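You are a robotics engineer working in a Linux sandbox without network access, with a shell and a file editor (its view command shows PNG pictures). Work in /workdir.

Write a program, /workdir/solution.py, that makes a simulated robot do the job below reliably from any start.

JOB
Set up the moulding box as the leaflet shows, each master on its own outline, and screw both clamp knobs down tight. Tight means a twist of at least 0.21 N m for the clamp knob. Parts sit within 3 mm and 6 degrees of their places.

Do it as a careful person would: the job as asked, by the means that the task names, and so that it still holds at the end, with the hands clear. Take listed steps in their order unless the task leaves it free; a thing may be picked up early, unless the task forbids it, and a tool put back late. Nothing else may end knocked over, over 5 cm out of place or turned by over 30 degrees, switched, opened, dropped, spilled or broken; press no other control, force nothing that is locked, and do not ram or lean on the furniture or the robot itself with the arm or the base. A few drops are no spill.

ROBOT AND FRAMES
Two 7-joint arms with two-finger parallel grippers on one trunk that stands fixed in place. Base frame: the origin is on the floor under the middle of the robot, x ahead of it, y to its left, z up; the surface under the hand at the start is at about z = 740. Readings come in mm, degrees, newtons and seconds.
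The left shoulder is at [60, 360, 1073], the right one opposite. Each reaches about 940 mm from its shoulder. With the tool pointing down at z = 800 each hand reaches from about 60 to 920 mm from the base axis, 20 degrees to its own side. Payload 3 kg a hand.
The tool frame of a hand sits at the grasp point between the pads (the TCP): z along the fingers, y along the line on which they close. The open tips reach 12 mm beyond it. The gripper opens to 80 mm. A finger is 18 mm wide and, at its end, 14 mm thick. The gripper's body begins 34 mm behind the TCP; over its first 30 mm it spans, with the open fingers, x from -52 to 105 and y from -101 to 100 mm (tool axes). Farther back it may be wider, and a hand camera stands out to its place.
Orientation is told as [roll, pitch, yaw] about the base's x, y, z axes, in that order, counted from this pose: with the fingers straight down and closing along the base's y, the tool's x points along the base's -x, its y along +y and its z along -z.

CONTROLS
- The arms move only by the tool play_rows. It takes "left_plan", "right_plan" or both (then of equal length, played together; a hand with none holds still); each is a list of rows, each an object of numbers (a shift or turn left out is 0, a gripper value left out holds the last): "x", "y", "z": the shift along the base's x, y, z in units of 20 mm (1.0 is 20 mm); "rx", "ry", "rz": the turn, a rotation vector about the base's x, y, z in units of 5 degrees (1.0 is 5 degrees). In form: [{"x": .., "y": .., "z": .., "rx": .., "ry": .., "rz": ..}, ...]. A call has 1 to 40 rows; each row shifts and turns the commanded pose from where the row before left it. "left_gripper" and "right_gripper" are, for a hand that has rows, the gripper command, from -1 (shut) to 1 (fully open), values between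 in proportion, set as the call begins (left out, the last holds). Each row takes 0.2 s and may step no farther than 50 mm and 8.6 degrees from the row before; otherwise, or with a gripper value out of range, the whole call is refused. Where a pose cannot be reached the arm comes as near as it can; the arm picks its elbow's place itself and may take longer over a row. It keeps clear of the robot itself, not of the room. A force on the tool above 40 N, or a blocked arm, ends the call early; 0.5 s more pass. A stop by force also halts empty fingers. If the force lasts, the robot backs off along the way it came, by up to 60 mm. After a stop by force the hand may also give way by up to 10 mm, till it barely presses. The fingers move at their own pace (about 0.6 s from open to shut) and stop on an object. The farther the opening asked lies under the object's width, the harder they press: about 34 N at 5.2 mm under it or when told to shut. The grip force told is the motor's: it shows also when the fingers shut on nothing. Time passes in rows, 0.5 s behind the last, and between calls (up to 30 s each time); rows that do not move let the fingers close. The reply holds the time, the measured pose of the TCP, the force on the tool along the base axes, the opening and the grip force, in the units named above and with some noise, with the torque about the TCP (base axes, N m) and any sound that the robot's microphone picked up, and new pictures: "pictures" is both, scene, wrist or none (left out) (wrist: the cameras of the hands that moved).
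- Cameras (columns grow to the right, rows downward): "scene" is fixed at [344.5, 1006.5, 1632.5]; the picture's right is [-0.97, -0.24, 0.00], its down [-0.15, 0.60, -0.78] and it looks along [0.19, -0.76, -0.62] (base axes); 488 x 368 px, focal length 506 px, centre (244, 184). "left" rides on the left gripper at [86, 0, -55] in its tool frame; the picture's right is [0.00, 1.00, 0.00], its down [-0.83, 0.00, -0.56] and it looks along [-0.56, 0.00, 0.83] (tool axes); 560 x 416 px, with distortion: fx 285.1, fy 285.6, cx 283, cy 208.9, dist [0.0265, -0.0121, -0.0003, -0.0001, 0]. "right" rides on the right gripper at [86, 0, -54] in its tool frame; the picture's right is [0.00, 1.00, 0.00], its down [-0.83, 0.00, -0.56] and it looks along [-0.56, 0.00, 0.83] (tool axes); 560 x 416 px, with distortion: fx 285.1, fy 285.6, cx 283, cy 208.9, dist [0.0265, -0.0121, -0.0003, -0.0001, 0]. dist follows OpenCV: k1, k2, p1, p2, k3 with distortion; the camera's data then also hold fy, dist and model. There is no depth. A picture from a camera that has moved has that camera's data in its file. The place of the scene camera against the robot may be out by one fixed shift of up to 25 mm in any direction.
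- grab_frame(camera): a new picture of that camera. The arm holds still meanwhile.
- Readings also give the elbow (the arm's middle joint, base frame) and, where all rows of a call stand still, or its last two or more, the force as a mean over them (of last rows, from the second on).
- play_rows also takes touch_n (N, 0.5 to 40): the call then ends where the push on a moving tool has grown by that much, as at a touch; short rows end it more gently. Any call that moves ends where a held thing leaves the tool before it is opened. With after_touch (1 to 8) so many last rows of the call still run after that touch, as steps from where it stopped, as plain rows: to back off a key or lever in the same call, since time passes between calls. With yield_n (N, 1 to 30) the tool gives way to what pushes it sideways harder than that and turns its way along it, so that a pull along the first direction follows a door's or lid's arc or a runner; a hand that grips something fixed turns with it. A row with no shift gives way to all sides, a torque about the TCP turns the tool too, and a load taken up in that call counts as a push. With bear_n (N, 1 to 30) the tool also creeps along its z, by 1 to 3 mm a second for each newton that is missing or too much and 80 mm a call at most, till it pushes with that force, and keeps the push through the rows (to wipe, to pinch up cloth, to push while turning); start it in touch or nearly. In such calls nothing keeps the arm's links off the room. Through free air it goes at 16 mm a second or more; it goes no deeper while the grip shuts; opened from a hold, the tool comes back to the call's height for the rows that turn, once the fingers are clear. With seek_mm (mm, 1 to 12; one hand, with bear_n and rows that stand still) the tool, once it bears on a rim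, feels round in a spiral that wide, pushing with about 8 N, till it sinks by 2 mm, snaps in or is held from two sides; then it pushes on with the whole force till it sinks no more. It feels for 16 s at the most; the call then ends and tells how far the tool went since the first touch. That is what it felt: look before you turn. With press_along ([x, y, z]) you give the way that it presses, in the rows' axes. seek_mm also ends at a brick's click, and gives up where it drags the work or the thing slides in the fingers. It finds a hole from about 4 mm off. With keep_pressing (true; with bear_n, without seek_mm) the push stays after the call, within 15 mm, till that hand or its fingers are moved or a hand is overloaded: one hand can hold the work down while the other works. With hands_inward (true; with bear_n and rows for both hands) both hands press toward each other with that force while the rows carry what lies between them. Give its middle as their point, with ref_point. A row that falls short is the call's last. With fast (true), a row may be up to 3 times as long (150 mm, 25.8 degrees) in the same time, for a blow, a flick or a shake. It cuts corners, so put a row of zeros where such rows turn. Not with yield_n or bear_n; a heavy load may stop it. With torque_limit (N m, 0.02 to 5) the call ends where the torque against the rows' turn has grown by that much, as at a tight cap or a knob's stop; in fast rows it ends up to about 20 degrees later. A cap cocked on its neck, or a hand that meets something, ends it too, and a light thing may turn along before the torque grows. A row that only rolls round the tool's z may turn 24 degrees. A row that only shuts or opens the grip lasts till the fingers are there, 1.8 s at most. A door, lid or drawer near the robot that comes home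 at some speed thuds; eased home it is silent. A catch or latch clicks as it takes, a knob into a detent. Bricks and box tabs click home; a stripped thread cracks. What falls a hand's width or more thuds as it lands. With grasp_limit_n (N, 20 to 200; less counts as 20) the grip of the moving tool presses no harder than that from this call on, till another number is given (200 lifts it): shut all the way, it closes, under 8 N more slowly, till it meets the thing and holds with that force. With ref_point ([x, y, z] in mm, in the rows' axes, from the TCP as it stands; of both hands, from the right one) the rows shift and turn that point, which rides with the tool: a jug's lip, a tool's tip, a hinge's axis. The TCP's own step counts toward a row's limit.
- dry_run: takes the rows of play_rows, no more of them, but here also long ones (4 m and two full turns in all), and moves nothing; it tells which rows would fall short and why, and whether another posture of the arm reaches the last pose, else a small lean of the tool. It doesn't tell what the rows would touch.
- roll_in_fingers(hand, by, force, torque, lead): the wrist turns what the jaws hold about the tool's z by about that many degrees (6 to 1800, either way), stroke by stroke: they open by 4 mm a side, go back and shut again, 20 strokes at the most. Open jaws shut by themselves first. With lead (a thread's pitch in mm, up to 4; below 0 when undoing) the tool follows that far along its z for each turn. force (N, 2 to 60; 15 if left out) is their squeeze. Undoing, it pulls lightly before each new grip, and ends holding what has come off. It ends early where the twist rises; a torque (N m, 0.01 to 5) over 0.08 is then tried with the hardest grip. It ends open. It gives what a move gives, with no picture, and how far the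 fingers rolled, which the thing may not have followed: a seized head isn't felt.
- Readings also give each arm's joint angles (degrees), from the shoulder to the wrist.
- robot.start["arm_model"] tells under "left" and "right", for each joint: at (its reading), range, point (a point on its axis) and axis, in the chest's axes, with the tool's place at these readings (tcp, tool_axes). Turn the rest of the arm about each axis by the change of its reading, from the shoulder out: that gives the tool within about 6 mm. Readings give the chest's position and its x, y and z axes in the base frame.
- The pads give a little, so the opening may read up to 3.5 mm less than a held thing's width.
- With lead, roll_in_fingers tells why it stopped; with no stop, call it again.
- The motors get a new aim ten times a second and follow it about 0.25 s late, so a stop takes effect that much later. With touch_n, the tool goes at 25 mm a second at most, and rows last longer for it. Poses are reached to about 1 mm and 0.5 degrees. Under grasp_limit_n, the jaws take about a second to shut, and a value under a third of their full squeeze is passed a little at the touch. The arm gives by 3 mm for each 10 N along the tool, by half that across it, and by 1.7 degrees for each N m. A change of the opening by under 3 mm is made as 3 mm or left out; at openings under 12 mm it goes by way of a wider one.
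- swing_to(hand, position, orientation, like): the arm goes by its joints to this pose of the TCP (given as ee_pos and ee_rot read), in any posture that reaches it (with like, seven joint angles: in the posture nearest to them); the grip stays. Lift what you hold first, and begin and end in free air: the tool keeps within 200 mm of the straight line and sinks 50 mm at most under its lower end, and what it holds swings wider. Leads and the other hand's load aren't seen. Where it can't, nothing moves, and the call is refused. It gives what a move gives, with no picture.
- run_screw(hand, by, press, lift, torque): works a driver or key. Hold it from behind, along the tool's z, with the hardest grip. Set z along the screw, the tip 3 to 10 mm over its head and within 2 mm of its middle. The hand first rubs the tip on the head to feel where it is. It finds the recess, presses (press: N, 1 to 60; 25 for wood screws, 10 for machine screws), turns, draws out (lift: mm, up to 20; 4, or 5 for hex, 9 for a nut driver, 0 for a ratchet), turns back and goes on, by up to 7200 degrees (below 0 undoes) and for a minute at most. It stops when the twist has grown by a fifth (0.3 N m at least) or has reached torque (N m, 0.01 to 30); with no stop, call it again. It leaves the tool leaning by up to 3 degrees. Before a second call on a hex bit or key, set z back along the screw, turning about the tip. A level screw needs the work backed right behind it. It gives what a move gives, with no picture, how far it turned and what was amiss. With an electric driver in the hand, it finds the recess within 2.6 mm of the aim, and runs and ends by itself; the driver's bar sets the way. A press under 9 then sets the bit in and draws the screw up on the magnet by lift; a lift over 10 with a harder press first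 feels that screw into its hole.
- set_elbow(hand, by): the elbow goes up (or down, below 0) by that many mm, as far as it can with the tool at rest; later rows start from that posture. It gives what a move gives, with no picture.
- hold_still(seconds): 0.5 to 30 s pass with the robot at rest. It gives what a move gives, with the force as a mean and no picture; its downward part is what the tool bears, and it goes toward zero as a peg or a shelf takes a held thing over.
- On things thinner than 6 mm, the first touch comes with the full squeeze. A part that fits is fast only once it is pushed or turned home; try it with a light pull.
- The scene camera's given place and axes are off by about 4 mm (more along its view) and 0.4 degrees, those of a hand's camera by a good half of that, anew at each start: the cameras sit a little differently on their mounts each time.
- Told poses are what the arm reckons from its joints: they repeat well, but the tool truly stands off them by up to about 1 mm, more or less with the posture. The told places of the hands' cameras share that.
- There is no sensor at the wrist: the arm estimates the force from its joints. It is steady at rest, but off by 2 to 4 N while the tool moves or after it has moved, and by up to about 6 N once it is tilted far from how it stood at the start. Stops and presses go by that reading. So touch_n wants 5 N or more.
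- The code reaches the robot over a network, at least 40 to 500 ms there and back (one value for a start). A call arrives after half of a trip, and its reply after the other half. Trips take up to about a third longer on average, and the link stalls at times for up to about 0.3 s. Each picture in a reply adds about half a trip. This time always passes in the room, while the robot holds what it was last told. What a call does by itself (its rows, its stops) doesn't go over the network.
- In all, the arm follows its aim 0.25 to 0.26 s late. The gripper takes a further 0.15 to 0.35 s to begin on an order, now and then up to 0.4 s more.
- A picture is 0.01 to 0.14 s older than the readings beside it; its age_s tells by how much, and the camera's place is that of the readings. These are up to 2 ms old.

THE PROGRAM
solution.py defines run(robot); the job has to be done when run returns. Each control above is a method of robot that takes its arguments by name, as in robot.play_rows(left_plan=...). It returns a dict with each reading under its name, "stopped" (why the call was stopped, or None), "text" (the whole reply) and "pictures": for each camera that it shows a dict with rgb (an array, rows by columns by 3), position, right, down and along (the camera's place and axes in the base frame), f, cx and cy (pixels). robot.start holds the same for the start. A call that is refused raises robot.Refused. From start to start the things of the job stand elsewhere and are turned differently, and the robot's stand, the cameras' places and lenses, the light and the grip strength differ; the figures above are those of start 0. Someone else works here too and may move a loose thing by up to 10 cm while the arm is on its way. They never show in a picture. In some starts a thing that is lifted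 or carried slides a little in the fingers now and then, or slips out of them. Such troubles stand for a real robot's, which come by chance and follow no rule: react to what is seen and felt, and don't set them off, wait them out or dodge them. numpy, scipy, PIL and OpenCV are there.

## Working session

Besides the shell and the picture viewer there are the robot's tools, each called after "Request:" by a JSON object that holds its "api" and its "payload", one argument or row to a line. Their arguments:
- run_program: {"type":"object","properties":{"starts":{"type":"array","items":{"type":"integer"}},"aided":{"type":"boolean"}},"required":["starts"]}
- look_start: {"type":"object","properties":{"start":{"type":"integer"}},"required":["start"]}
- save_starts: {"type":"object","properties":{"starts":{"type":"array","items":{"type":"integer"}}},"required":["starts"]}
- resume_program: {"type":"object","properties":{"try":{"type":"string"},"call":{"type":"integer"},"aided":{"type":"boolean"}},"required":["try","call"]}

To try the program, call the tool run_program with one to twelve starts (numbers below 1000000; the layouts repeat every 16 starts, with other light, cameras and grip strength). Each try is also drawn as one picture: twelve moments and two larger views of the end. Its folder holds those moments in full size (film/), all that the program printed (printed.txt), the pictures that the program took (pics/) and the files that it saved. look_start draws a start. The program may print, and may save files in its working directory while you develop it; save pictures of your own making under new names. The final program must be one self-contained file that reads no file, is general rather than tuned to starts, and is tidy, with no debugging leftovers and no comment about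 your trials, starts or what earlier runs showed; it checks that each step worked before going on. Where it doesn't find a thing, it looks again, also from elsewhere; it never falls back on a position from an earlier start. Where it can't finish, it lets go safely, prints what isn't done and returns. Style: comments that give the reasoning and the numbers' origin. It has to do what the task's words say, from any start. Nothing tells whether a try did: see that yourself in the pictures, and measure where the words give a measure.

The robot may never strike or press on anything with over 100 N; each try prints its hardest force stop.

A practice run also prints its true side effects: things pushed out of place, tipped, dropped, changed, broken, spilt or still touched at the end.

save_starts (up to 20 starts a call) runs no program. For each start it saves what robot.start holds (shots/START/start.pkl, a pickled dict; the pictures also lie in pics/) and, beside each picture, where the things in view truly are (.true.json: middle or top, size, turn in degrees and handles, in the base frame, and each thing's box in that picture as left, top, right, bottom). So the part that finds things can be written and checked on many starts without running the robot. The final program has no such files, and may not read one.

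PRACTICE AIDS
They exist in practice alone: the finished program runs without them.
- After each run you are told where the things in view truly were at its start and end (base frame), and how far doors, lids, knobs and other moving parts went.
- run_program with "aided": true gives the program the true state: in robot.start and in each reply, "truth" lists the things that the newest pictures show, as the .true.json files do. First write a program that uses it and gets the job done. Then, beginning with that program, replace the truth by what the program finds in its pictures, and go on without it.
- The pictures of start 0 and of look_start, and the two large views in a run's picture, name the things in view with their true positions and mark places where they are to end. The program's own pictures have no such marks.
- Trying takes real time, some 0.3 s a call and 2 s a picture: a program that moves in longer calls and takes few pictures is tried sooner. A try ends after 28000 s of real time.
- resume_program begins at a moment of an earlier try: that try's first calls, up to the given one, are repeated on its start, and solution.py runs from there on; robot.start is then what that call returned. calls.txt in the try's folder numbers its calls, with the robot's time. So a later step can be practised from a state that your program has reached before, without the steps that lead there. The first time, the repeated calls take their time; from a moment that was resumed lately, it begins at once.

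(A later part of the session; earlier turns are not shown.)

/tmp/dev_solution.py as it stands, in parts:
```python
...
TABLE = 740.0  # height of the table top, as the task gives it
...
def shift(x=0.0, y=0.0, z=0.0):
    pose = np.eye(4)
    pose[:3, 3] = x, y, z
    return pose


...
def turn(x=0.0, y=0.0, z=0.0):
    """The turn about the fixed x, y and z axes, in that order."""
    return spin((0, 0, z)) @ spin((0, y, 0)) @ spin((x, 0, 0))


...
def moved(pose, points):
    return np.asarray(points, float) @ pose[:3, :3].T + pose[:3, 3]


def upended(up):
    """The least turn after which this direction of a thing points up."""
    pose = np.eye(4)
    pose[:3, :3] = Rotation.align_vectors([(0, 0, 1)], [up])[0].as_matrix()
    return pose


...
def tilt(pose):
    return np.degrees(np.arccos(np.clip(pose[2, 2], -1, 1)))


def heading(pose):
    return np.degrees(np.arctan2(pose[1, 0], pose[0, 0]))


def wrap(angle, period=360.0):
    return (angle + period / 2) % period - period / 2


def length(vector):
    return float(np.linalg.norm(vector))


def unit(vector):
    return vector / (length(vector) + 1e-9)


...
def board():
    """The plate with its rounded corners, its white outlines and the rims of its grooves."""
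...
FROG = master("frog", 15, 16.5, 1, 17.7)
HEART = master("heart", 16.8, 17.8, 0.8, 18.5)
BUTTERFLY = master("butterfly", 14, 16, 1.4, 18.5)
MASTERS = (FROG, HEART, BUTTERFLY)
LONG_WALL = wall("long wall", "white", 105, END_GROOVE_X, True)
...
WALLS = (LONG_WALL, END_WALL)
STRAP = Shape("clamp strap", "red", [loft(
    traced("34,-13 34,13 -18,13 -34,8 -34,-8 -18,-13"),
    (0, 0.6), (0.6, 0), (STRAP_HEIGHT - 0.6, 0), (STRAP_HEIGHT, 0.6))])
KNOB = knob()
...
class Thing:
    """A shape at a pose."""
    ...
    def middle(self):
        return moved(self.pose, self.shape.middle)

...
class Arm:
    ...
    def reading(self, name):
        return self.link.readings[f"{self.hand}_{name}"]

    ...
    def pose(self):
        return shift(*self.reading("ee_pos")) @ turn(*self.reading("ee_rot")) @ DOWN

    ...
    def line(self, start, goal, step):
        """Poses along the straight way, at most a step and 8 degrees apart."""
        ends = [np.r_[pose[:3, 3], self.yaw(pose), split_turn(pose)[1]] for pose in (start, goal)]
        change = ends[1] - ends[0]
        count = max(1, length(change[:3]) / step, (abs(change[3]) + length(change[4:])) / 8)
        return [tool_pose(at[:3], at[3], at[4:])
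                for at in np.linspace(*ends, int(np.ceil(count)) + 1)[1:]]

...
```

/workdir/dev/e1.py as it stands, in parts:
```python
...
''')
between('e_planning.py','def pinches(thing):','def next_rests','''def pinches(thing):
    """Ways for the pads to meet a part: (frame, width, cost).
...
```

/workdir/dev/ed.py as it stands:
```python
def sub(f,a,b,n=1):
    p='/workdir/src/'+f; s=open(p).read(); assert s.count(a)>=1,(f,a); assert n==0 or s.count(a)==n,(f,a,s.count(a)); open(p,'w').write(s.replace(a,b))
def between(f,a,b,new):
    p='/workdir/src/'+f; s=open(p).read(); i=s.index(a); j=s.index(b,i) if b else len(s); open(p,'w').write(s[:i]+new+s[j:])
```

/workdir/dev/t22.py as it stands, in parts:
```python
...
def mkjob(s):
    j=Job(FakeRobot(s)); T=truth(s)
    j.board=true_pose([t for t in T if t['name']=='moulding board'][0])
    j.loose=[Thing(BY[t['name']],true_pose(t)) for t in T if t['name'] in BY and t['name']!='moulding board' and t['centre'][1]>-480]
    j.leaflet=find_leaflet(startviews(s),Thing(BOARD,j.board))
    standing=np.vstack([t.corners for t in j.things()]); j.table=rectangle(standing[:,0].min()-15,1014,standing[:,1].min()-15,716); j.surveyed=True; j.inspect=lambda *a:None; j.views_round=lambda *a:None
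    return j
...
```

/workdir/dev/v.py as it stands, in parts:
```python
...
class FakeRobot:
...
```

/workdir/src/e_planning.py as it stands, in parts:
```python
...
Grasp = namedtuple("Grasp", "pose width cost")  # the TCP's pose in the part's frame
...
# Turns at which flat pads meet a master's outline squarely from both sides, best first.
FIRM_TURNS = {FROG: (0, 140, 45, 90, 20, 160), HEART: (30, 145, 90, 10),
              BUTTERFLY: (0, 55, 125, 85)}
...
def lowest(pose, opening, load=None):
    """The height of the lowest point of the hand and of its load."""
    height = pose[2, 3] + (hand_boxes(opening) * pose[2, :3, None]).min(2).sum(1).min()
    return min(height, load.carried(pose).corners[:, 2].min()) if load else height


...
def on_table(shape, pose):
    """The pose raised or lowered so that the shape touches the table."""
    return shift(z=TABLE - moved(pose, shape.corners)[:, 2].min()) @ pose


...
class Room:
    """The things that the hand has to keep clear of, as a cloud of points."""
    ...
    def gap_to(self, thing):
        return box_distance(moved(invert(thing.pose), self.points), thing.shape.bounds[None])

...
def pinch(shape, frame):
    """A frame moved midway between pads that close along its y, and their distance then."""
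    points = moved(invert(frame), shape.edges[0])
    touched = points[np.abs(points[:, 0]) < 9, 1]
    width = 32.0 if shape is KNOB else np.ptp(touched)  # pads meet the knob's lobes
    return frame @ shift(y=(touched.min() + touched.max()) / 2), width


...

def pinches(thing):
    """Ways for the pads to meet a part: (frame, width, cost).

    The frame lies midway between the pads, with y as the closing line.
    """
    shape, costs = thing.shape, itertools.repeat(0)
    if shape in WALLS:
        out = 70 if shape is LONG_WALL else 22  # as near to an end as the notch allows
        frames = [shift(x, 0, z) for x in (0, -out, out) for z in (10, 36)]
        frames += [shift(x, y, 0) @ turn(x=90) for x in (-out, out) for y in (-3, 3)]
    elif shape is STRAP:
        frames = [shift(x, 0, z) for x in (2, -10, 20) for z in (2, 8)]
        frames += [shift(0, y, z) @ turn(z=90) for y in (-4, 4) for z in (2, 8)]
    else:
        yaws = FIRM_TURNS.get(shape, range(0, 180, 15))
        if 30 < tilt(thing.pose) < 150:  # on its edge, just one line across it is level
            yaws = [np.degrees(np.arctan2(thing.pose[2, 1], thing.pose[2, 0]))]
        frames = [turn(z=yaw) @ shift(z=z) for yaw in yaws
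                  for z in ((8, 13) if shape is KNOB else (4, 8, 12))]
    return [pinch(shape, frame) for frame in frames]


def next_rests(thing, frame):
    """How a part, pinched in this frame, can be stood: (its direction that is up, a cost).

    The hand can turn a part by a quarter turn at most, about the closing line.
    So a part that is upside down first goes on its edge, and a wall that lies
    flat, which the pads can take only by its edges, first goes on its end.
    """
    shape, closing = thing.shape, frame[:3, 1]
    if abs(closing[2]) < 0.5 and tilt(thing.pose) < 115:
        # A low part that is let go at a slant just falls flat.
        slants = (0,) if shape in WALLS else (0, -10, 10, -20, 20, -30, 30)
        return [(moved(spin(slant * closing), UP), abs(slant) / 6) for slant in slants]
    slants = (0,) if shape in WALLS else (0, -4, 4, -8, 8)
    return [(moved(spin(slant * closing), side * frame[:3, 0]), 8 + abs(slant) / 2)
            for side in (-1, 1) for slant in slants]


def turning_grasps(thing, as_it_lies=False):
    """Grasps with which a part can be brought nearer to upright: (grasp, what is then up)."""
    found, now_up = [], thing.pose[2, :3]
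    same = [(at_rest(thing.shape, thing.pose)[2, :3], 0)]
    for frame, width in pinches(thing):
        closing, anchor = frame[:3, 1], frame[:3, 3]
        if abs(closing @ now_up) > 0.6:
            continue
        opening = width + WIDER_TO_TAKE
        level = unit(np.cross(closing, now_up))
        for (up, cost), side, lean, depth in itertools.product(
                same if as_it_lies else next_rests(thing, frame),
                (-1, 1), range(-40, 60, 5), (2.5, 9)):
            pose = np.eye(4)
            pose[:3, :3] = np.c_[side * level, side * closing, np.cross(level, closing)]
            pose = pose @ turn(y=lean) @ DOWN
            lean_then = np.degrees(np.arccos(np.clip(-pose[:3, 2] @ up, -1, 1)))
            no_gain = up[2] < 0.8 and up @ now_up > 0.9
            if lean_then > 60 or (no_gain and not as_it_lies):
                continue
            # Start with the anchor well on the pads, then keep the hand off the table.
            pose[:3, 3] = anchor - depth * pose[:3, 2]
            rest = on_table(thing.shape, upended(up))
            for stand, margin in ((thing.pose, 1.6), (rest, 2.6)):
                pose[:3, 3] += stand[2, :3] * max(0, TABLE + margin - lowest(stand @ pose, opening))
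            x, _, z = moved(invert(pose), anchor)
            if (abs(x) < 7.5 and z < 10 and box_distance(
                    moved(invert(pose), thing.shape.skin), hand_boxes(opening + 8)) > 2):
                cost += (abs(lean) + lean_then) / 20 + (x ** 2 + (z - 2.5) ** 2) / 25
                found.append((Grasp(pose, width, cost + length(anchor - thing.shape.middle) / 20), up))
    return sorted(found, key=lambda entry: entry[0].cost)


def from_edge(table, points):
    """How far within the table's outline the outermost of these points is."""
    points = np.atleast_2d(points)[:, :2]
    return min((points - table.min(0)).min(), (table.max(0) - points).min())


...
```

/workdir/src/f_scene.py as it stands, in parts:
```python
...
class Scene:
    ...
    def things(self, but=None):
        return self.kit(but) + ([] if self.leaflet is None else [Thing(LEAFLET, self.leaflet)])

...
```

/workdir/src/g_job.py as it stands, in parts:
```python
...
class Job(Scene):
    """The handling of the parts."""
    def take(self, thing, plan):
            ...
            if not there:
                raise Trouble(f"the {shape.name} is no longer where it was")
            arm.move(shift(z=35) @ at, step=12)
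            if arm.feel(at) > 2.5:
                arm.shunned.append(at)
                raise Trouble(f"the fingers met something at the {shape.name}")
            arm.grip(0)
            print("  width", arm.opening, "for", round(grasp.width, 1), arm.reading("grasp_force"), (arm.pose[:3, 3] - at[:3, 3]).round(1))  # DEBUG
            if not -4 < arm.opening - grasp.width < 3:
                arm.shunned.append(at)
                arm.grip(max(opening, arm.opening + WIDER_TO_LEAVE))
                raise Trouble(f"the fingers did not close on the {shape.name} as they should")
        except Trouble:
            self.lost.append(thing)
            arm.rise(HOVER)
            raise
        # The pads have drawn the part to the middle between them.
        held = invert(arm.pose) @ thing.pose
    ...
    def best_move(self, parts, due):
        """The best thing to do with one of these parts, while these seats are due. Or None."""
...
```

```bash
cd /workdir/dev && cat > e2.py <<'E'
from ed import *
between('e_planning.py','def pinches(thing):','def next_rests','''def pinches(thing):
    """Frames on a part for the middle between the pads, with y as the closing line."""
    shape = thing.shape
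    if shape in WALLS:
        out = 70 if shape is LONG_WALL else 22  # as near to an end as the notch allows
        frames = [shift(x, 0, z) for x in (0, -out, out) for z in (10, 36)]
        frames += [shift(x, y, 0) @ turn(x=90) for x in (-out, out) for y in (-3, 3)]
    elif shape is STRAP:
        frames = [shift(x, 0, z) for x in (2, -10, 20) for z in (2, 8)]
        frames += [shift(0, y, z) @ turn(z=90) for y in (-4, 4) for z in (2, 8)]
    else:
        yaws = FIRM_TURNS.get(shape, range(0, 180, 15))
        if 30 < tilt(thing.pose) < 150:  # on its edge, just one line across it is level
            level = np.degrees(np.arctan2(thing.pose[2, 1], thing.pose[2, 0]))
            yaws = [level, *(yaw for yaw in FIRM_TURNS.get(shape, ())
                             if 5 < abs(wrap(yaw - level, 180)) < 25)]
        frames = [turn(z=yaw) @ shift(z=z) for yaw in yaws
                  for z in ((8, 13) if shape is KNOB else (4, 8, 12))]
    return [pinch(shape, frame) for frame in frames]


''')
sub('e_planning.py','''        level = unit(np.cross(closing, now_up))
''','''        level = unit(np.cross(closing, now_up))
        # Pads that meet a master askew roll it over the table till they meet it squarely.
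        askew = min((abs(wrap(yaw - heading(frame), 180))
                     for yaw in FIRM_TURNS.get(thing.shape, ())), default=0)
''')
sub('e_planning.py','''                cost += (abs(lean) + lean_then) / 20 + (x ** 2 + (z - 2.5) ** 2) / 25
                found.append((Grasp(pose, width, cost + length(anchor - thing.shape.middle) / 20), up))
''','''                cost += (abs(lean) + lean_then + length(anchor - thing.shape.middle)) / 20
                cost += (x ** 2 + (z - 2.5) ** 2) / 25 + (askew / 7) ** 2
                found.append((Grasp(pose, width, cost), up))
''')
sub('g_job.py','''            if not -4 < arm.opening - grasp.width < 3:
''','''            # The pads give by up to 3.5 mm, and a part on its edge may roll to a narrower width.
            least = min(grasp.width - 4, grasp.width * (0.7 if tilt(thing.pose) > 30 else 1))
            if not (least < arm.opening < grasp.width + 3 and arm.reading("grasp_force") > 10):
''')
E
python3 e2.py; cd .. && ./build.sh dev/tail.py; cd dev; cat t22.py; cat mktail.py
```

```text
# offline: plan the whole job on the true layout
from v import *
np.set_printoptions(suppress=True,precision=1,linewidth=200)
def mkjob(s):
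    j=Job(FakeRobot(s)); T=truth(s)
    j.board=true_pose([t for t in T if t['name']=='moulding board'][0])
    j.loose=[Thing(BY[t['name']],true_pose(t)) for t in T if t['name'] in BY and t['name']!='moulding board' and t['centre'][1]>-480]
    j.leaflet=find_leaflet(startviews(s),Thing(BOARD,j.board))
    standing=np.vstack([t.corners for t in j.things()]); j.table=rectangle(standing[:,0].min()-15,1014,standing[:,1].min()-15,716); j.surveyed=True; j.inspect=lambda *a:None; j.views_round=lambda *a:None
    return j
def goto(arm,P):
    arm.link.readings[arm.hand+'_ee_pos']=P[:3,3]; arm.link.readings[arm.hand+'_ee_rot']=Rotation.from_matrix((P@DOWN)[:3,:3]).as_euler('xyz',degrees=True)
def fake(j,verbose=True):
    def go(arm,P):
        r=Room(j.things()).route(arm,P); goto(arm,P); return len(r)
    def take(thing,plan):
        a=plan.arm; at=thing.pose@plan.grasp.pose; go(a,shift(z=HOVER)@at); j.loose.remove(thing); a.load=Thing(thing.shape,invert(plan.grasp.pose)); a.link.readings[a.hand+'_width']=plan.grasp.width; goto(a,shift(z=30)@at)
        p=a.posture(at); q=a.posture(plan.goal@plan.grasp.pose)
        if verbose: print('  %-16s %-5s cost %4.1f lean %2.0f->%2.0f slack %3.0f %3.0f twist %4.0f %4.0f'%(thing.shape.name,a.hand,plan.cost,180-tilt(at),180-tilt(plan.goal@plan.grasp.pose),p.slack,q.slack,p.twist,q.twist),end=' ')
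        return True
    def put_in(a,seat,goal):
        n=go(a,shift(z=max(STUD_TOP+12-seat.pose[2,3],seat.entry+30))@goal@invert(a.load.pose)); a.load=None; seat.filled=seat.checked=True; seat.pose=invert(j.board)@goal
        if verbose: print('route',n)
    def set_down(a,goal):
        n=go(a,shift(z=40)@goal@invert(a.load.pose)); sh=a.load.shape; a.load=None
        if tilt(goal)<45: goal=shift(*goal[:2,3],TABLE)@turn(z=heading(goal))
        j.loose.append(Thing(sh,goal)); print('SET DOWN',j.loose[-1].middle.round(),'tilt %.0f'%tilt(goal)); goto(a,shift(z=max(55,j.loose[-1].corners[:,2].max()+25-lowest(a.pose,50)))@a.pose)
    def tighten(seat):
        room=Room(j.things(but=seat)); p=(ways_to_seat(room,j.arms,KNOB,j.board@seat.pose,12)+[None])[0]; seat.tight=True
        if p is None: print('  NO SCREW PLAN'); return
        at=p.goal@p.grasp.pose
        print('  screw',p.arm.hand,'lean %.0f slack %.0f'%(180-tilt(at),p.arm.posture(at).slack),'sweep clearance %.0f'%min(Room([Thing(LEAFLET,j.leaflet)]).clearance(p.arm,shift(z=-8)@at@turn(z=y),48) for y in range(0,360,15)))
    j.take,j.put_in,j.set_down,j.tighten=take,put_in,set_down,tighten
    j.find_missing=lambda:None
    for a in j.arms: goto(a,a.home)
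if __name__=='__main__':
  for s in map(int,sys.argv[1:]):
    j=mkjob(s); print('start',s,show(j.board),'leaflet',show(j.leaflet),[m.name for m in j.missing()])
    for m in j.missing():
        j.loose.append(Thing(m,shift(*{0:(928,-202),10:(923,-336)}.get(s,(500,-400)),740)))
    fake(j); t0=time.time()
    for i in range(18):
        if not j.undone(): break
        try: j.advance()
        except Trouble as e: print('TROUBLE',e); break
    print('  cpu %.1f'%(time.time()-t0))
# dev tail with deliberate drops by layout:  mktail.py "{0:[('long wall','topple')],...}"
from v import *
boards={s:[t for t in truth(s) if t['name']=='moulding board'][0]['centre'][:2] for s in range(16)}
s=open('tail.py').read()
hook='''    BOARDS = %r
    PLAN = %s
    plain_lower = Job.lower_into
    todo = []
    rng = np.random.default_rng(int(robot.start["pictures"]["left"]["rgb"].sum()))
    def lower_into(self, arm, seat, place):
        if not todo:
            layout = min(BOARDS, key=lambda k: length(self.board[:2, 3] - BOARDS[k]))
            todo.extend([None] + PLAN.get(layout, []))
        for entry in todo[1:]:
            if entry[0] in seat.shape.name:
                if entry[1] == "skip":
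                    todo.remove(entry); break
                todo.remove(entry)
                now = arm.load.carried(arm.pose)
                if entry[1] == "topple":
                    room = Room(self.things())
                    side = max((-1, 1), key=lambda side: room.gap_to(Thing(now.shape, shift(z=-30) @ now.pose @ shift(y=-side * 35))))
                    arm.move(about(arm.pose[:3, 3], spin(side * 22 * now.pose[:3, 0])) @ arm.pose)
                elif entry[1] == "tumble":
                    arm.move(shift(z=35) @ arm.pose @ turn(y=35 * np.sign(arm.pose[0, 0])))
                else:
                    off = shift(*rng.uniform(-30, 30, 2)) if len(entry) < 3 else shift(*entry[2])
                    self.travel(arm, shift(z=STUD_TOP + 12 - place[2, 3]) @ self.board @ off @ place @ turn(z=rng.uniform(-15, 15)) @ invert(arm.load.pose))
                print("SABOTAGE", entry)
                load, arm.load = arm.load, None
                arm.grip(80); arm.grip(0)
                arm.load = load
                raise Dropped(arm)
        return plain_lower(self, arm, seat, place)
    Job.lower_into = lower_into
    job = Job(robot)
'''%(boards,sys.argv[1])
open('tail2.py','w').write(s.replace("    job = Job(robot)\n",hook))
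```

```bash
cd /workdir/dev && export OMP_NUM_THREADS=1 && cat > t56.py <<'E'
# offline: a master on its edge at a random place between its start and the board
from t22 import *
import io,contextlib
rng=np.random.default_rng(int(sys.argv[1]))
RESTS={FROG:(-88,-33,93,-142),HEART:(51,131,-88),BUTTERFLY:(15,160,15,160,94,-91)}
for s in map(int,sys.argv[2:]):
  with contextlib.redirect_stdout(io.StringIO()): j0=mkjob(s)
  for rep in range(3):
    j=Job(FakeRobot(s)); j.board,j.leaflet,j.table,j.surveyed=j0.board,j0.leaflet,j0.table,True; j.loose=[Thing(t.shape,t.pose) for t in j0.loose]; j.inspect=lambda *a:None; j.views_round=lambda *a:None
    ms=[t for t in j.loose if t.shape in MASTERS]; w=ms[rng.integers(len(ms))] if rep else next((m for m in ms if m.shape is BUTTERFLY),ms[0])
    up=rng.choice(RESTS[w.shape])
    for k in range(200):
        spot=w.middle[:2]+rng.uniform(0,.8)*(j.board[:2,3]-w.middle[:2])+rng.normal(0,25,2)
        p=on_table(w.shape,shift(*spot)@turn(z=rng.uniform(0,360))@upended(moved(turn(z=up),(1,0,0))))
        if Room(j.things(but=w)).gap_to(Thing(w.shape,p))>8 and from_edge(j.table,spot)>20: break
    w.pose=p; t0=time.time()
    with contextlib.redirect_stdout(io.StringIO()): m=j.best_move([w],j.steps[0])
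    d='none'
    if m:
        at=w.pose@m.plan.grasp.pose; y=m.plan.grasp.pose[:3,1]; yaw=np.degrees(np.arctan2(y[1],y[0]))-90
        d='cost %.1f closing tilt %.0f lean %.0f->%.0f width %.1f askew %.0f lowest %.0f goal tilt %.0f'%(m.plan.cost,np.degrees(np.arcsin(at[2,1])),180-tilt(at),180-tilt(m.plan.goal@m.plan.grasp.pose),m.plan.grasp.width,min(abs(wrap(f-yaw,180)) for f in FIRM_TURNS[w.shape]),lowest(at,m.plan.grasp.width+12)-TABLE,tilt(m.plan.goal))
    print(s,w.shape.name,up,w.middle.round(),'gap %.0f'%Room(j.things(but=w)).gap_to(w),d,'cpu %.0f'%(time.time()-t0),flush=True)
E
(python3 t56.py 0 0 1 2 3 4 5 6 7 > /tmp/o0 2>&1 &  python3 t56.py 1 8 9 10 11 12 13 14 15 > /tmp/o1 2>&1; wait); cat /tmp/o0 /tmp/o1
```

```text
0 butterfly master -91 [ 563. -206.  755.] gap 30 cost 28.2 closing tilt 0 lean 5->55 width 44.1 askew 4 lowest 5 goal tilt 30 cpu 4
0 heart master 131 [ 714. -158.  755.] gap 23 cost 28.2 closing tilt -14 lean 33->50 width 38.5 askew 0 lowest 2 goal tilt 10 cpu 4
0 butterfly master 94 [ 526. -237.  754.] gap 66 cost 24.3 closing tilt 9 lean 17->55 width 43.9 askew 0 lowest 2 goal tilt 20 cpu 4
1 butterfly master 94 [758. -83. 754.] gap 25 cost 27.7 closing tilt 9 lean 17->55 width 43.9 askew 0 lowest 2 goal tilt 20 cpu 5
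1 heart master 131 [ 547. -172.  755.] gap 55 cost 26.6 closing tilt 14 lean 33->30 width 38.5 askew 0 lowest 2 goal tilt 30 cpu 5
1 heart master 131 [ 485. -181.  755.] gap 84 cost 24.6 closing tilt 14 lean 56->25 width 38.5 askew 0 lowest 2 goal tilt 10 cpu 5
2 butterfly master -91 [546.  46. 755.] gap 51 cost 23.5 closing tilt -0 lean 50->30 width 44.1 askew 4 lowest 2 goal tilt 10 cpu 3
2 butterfly master -91 [540.  50. 755.] gap 57 cost 25.4 closing tilt -0 lean 40->30 width 44.1 askew 4 lowest 2 goal tilt 20 cpu 4
2 frog master -88 [573. -89. 756.] gap 15 cost 25.7 closing tilt 0 lean 30->30 width 44.3 askew 2 lowest 4 goal tilt 30 cpu 3
3 butterfly master 160 [439. 261. 758.] gap 42 cost 27.1 closing tilt -20 lean 21->55 width 28.8 askew 0 lowest 2 goal tilt 30 cpu 3
3 butterfly master 94 [517. 228. 754.] gap 34 cost 26.6 closing tilt 9 lean 10->55 width 43.9 askew 0 lowest 2 goal tilt 30 cpu 3
3 butterfly master 160 [440. 241. 758.] gap 69 cost 25.8 closing tilt -20 lean 36->50 width 28.8 askew 0 lowest 2 goal tilt 10 cpu 3
4 butterfly master 15 [ 804. -159.  759.] gap 9 cost 34.3 closing tilt 0 lean 15->55 width 33.7 askew 15 lowest 8 goal tilt 20 cpu 3
4 frog master -142 [ 634. -149.  758.] gap 83 cost 23.5 closing tilt -7 lean 31->50 width 39.3 askew 0 lowest 2 goal tilt 10 cpu 3
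4 butterfly master 94 [735. -51. 754.] gap 8 none cpu 3
5 butterfly master 94 [ 824. -139.  754.] gap 23 cost 33.5 closing tilt -9 lean 31->30 width 43.9 askew 0 lowest 2 goal tilt 30 cpu 3
5 heart master -88 [643.   5. 757.] gap 12 cost 26.4 closing tilt -0 lean 20->50 width 44.4 askew 2 lowest 2 goal tilt 20 cpu 4
5 heart master 51 [ 558. -217.  754.] gap 33 cost 36.1 closing tilt -0 lean 40->30 width 39.3 askew 21 lowest 3 goal tilt 20 cpu 4
6 butterfly master 15 [ 620. -110.  759.] gap 20 cost 25.9 closing tilt 15 lean 16->55 width 28.8 askew 0 lowest 2 goal tilt 30 cpu 4
6 frog master -142 [593. -62. 758.] gap 17 cost 23.2 closing tilt -7 lean 17->55 width 39.3 askew 0 lowest 3 goal tilt 20 cpu 4
6 butterfly master 160 [639. -87. 758.] gap 12 cost 25.4 closing tilt -20 lean 25->55 width 28.8 askew 0 lowest 2 goal tilt 20 cpu 3
7 butterfly master -91 [ 692. -303.  755.] gap 13 cost 28.1 closing tilt -0 lean 30->30 width 44.1 askew 4 lowest 2 goal tilt 30 cpu 4
7 butterfly master 160 [ 675. -209.  758.] gap 22 cost 34.3 closing tilt 0 lean 50->30 width 36.7 askew 20 lowest 5 goal tilt 10 cpu 4
7 frog master -33 [ 539. -177.  758.] gap 11 cost 27.2 closing tilt 13 lean 56->15 width 35.9 askew 0 lowest 2 goal tilt 20 cpu 4
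8 butterfly master 15 [ 750. -250.  759.] gap 40 cost 26.3 closing tilt 15 lean 16->55 width 28.8 askew 0 lowest 2 goal tilt 30 cpu 5
8 heart master 131 [ 713. -300.  755.] gap 14 cost 28.3 closing tilt 14 lean 33->30 width 38.5 askew 0 lowest 2 goal tilt 30 cpu 5
8 butterfly master 15 [ 722. -304.  759.] gap 17 cost 25.7 closing tilt 15 lean 25->50 width 28.8 askew 0 lowest 2 goal tilt 20 cpu 5
9 butterfly master 15 [831.  20. 759.] gap 44 cost 25.1 closing tilt 15 lean 29->55 width 28.8 askew 0 lowest 2 goal tilt 10 cpu 3
9 butterfly master 160 [848. -71. 758.] gap 20 cost 29.6 closing tilt -20 lean 21->55 width 28.8 askew 0 lowest 3 goal tilt 30 cpu 3
9 butterfly master 160 [826.  16. 758.] gap 53 cost 24.6 closing tilt -20 lean 25->25 width 28.8 askew 0 lowest 3 goal tilt 90 cpu 8
10 butterfly master -91 [ 951. -337.  755.] gap 84 cost 41.0 closing tilt 0 lean 50->50 width 44.1 askew 4 lowest 4 goal tilt 90 cpu 7
10 frog master -33 [ 672. -298.  758.] gap 22 cost 25.2 closing tilt -7 lean 31->30 width 38.5 askew 0 lowest 2 goal tilt 30 cpu 4
10 butterfly master 160 [ 898. -271.  758.] gap 11 none cpu 1
11 butterfly master 160 [ 703. -139.  758.] gap 18 cost 24.6 closing tilt 20 lean 22->22 width 28.8 askew 0 lowest 3 goal tilt 90 cpu 9
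11 butterfly master 94 [ 671. -152.  754.] gap 25 cost 24.3 closing tilt 9 lean 17->55 width 43.9 askew 0 lowest 2 goal tilt 20 cpu 2
11 butterfly master 160 [696. -72. 758.] gap 26 cost 34.4 closing tilt 0 lean 30->30 width 36.7 askew 20 lowest 6 goal tilt 30 cpu 4
12 butterfly master 160 [563. 119. 758.] gap 14 cost 25.7 closing tilt 20 lean 44->30 width 28.8 askew 0 lowest 2 goal tilt 20 cpu 4
12 frog master -142 [ 502. -175.  758.] gap 35 cost 24.6 closing tilt 7 lean 41->30 width 39.3 askew 0 lowest 2 goal tilt 20 cpu 4
12 heart master 131 [508.  26. 755.] gap 44 cost 24.6 closing tilt -14 lean 20->55 width 38.5 askew 0 lowest 2 goal tilt 20 cpu 3
13 butterfly master -91 [446.  47. 755.] gap 27 cost 29.5 closing tilt -0 lean 30->30 width 44.1 askew 4 lowest 2 goal tilt 30 cpu 3
13 butterfly master 94 [486.  10. 754.] gap 21 cost 26.5 closing tilt 9 lean 22->50 width 43.9 askew 0 lowest 2 goal tilt 20 cpu 5
13 heart master 131 [443.  -8. 755.] gap 11 cost 27.1 closing tilt 14 lean 56->25 width 38.5 askew 0 lowest 2 goal tilt 10 cpu 5
14 butterfly master 15 [ 755. -148.  759.] gap 67 cost 24.1 closing tilt -15 lean 42->30 width 28.8 askew 0 lowest 2 goal tilt 20 cpu 3
14 frog master 93 [514. -18. 756.] gap 8 cost 25.3 closing tilt -0 lean 55->25 width 44.3 askew 3 lowest 2 goal tilt 10 cpu 3
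14 heart master 51 [ 667. -172.  754.] gap 77 cost 31.9 closing tilt 0 lean 30->50 width 39.3 askew 21 lowest 3 goal tilt 10 cpu 3
15 butterfly master 15 [771. -26. 759.] gap 27 cost 22.1 closing tilt 15 lean 29->55 width 28.8 askew 0 lowest 2 goal tilt 10 cpu 3
15 heart master -88 [ 816. -142.  757.] gap 69 cost 16.1 closing tilt 0 lean 5->5 width 44.4 askew 2 lowest 4 goal tilt 90 cpu 6
15 frog master 93 [ 628. -168.  756.] gap 31 cost 20.7 closing tilt -0 lean 50->30 width 44.3 askew 3 lowest 2 goal tilt 10 cpu 3
```

```bash
cd /workdir/dev && export OMP_NUM_THREADS=1 && python3 - <<'E'
from ed import *
sub('e_planning.py','HEART: (30, 145, 90, 10),','HEART: (30, 145, 90, 10, 42),')
E
cd .. && ./build.sh dev/tail.py && cd dev && python3 mktail.py "{k:[('butterfly','tumble'),(('frog','heart')[k%2],'tumble')] for k in range(16)}" && cd .. && ./build.sh dev/tail2.py
```

```text
(no output)
```

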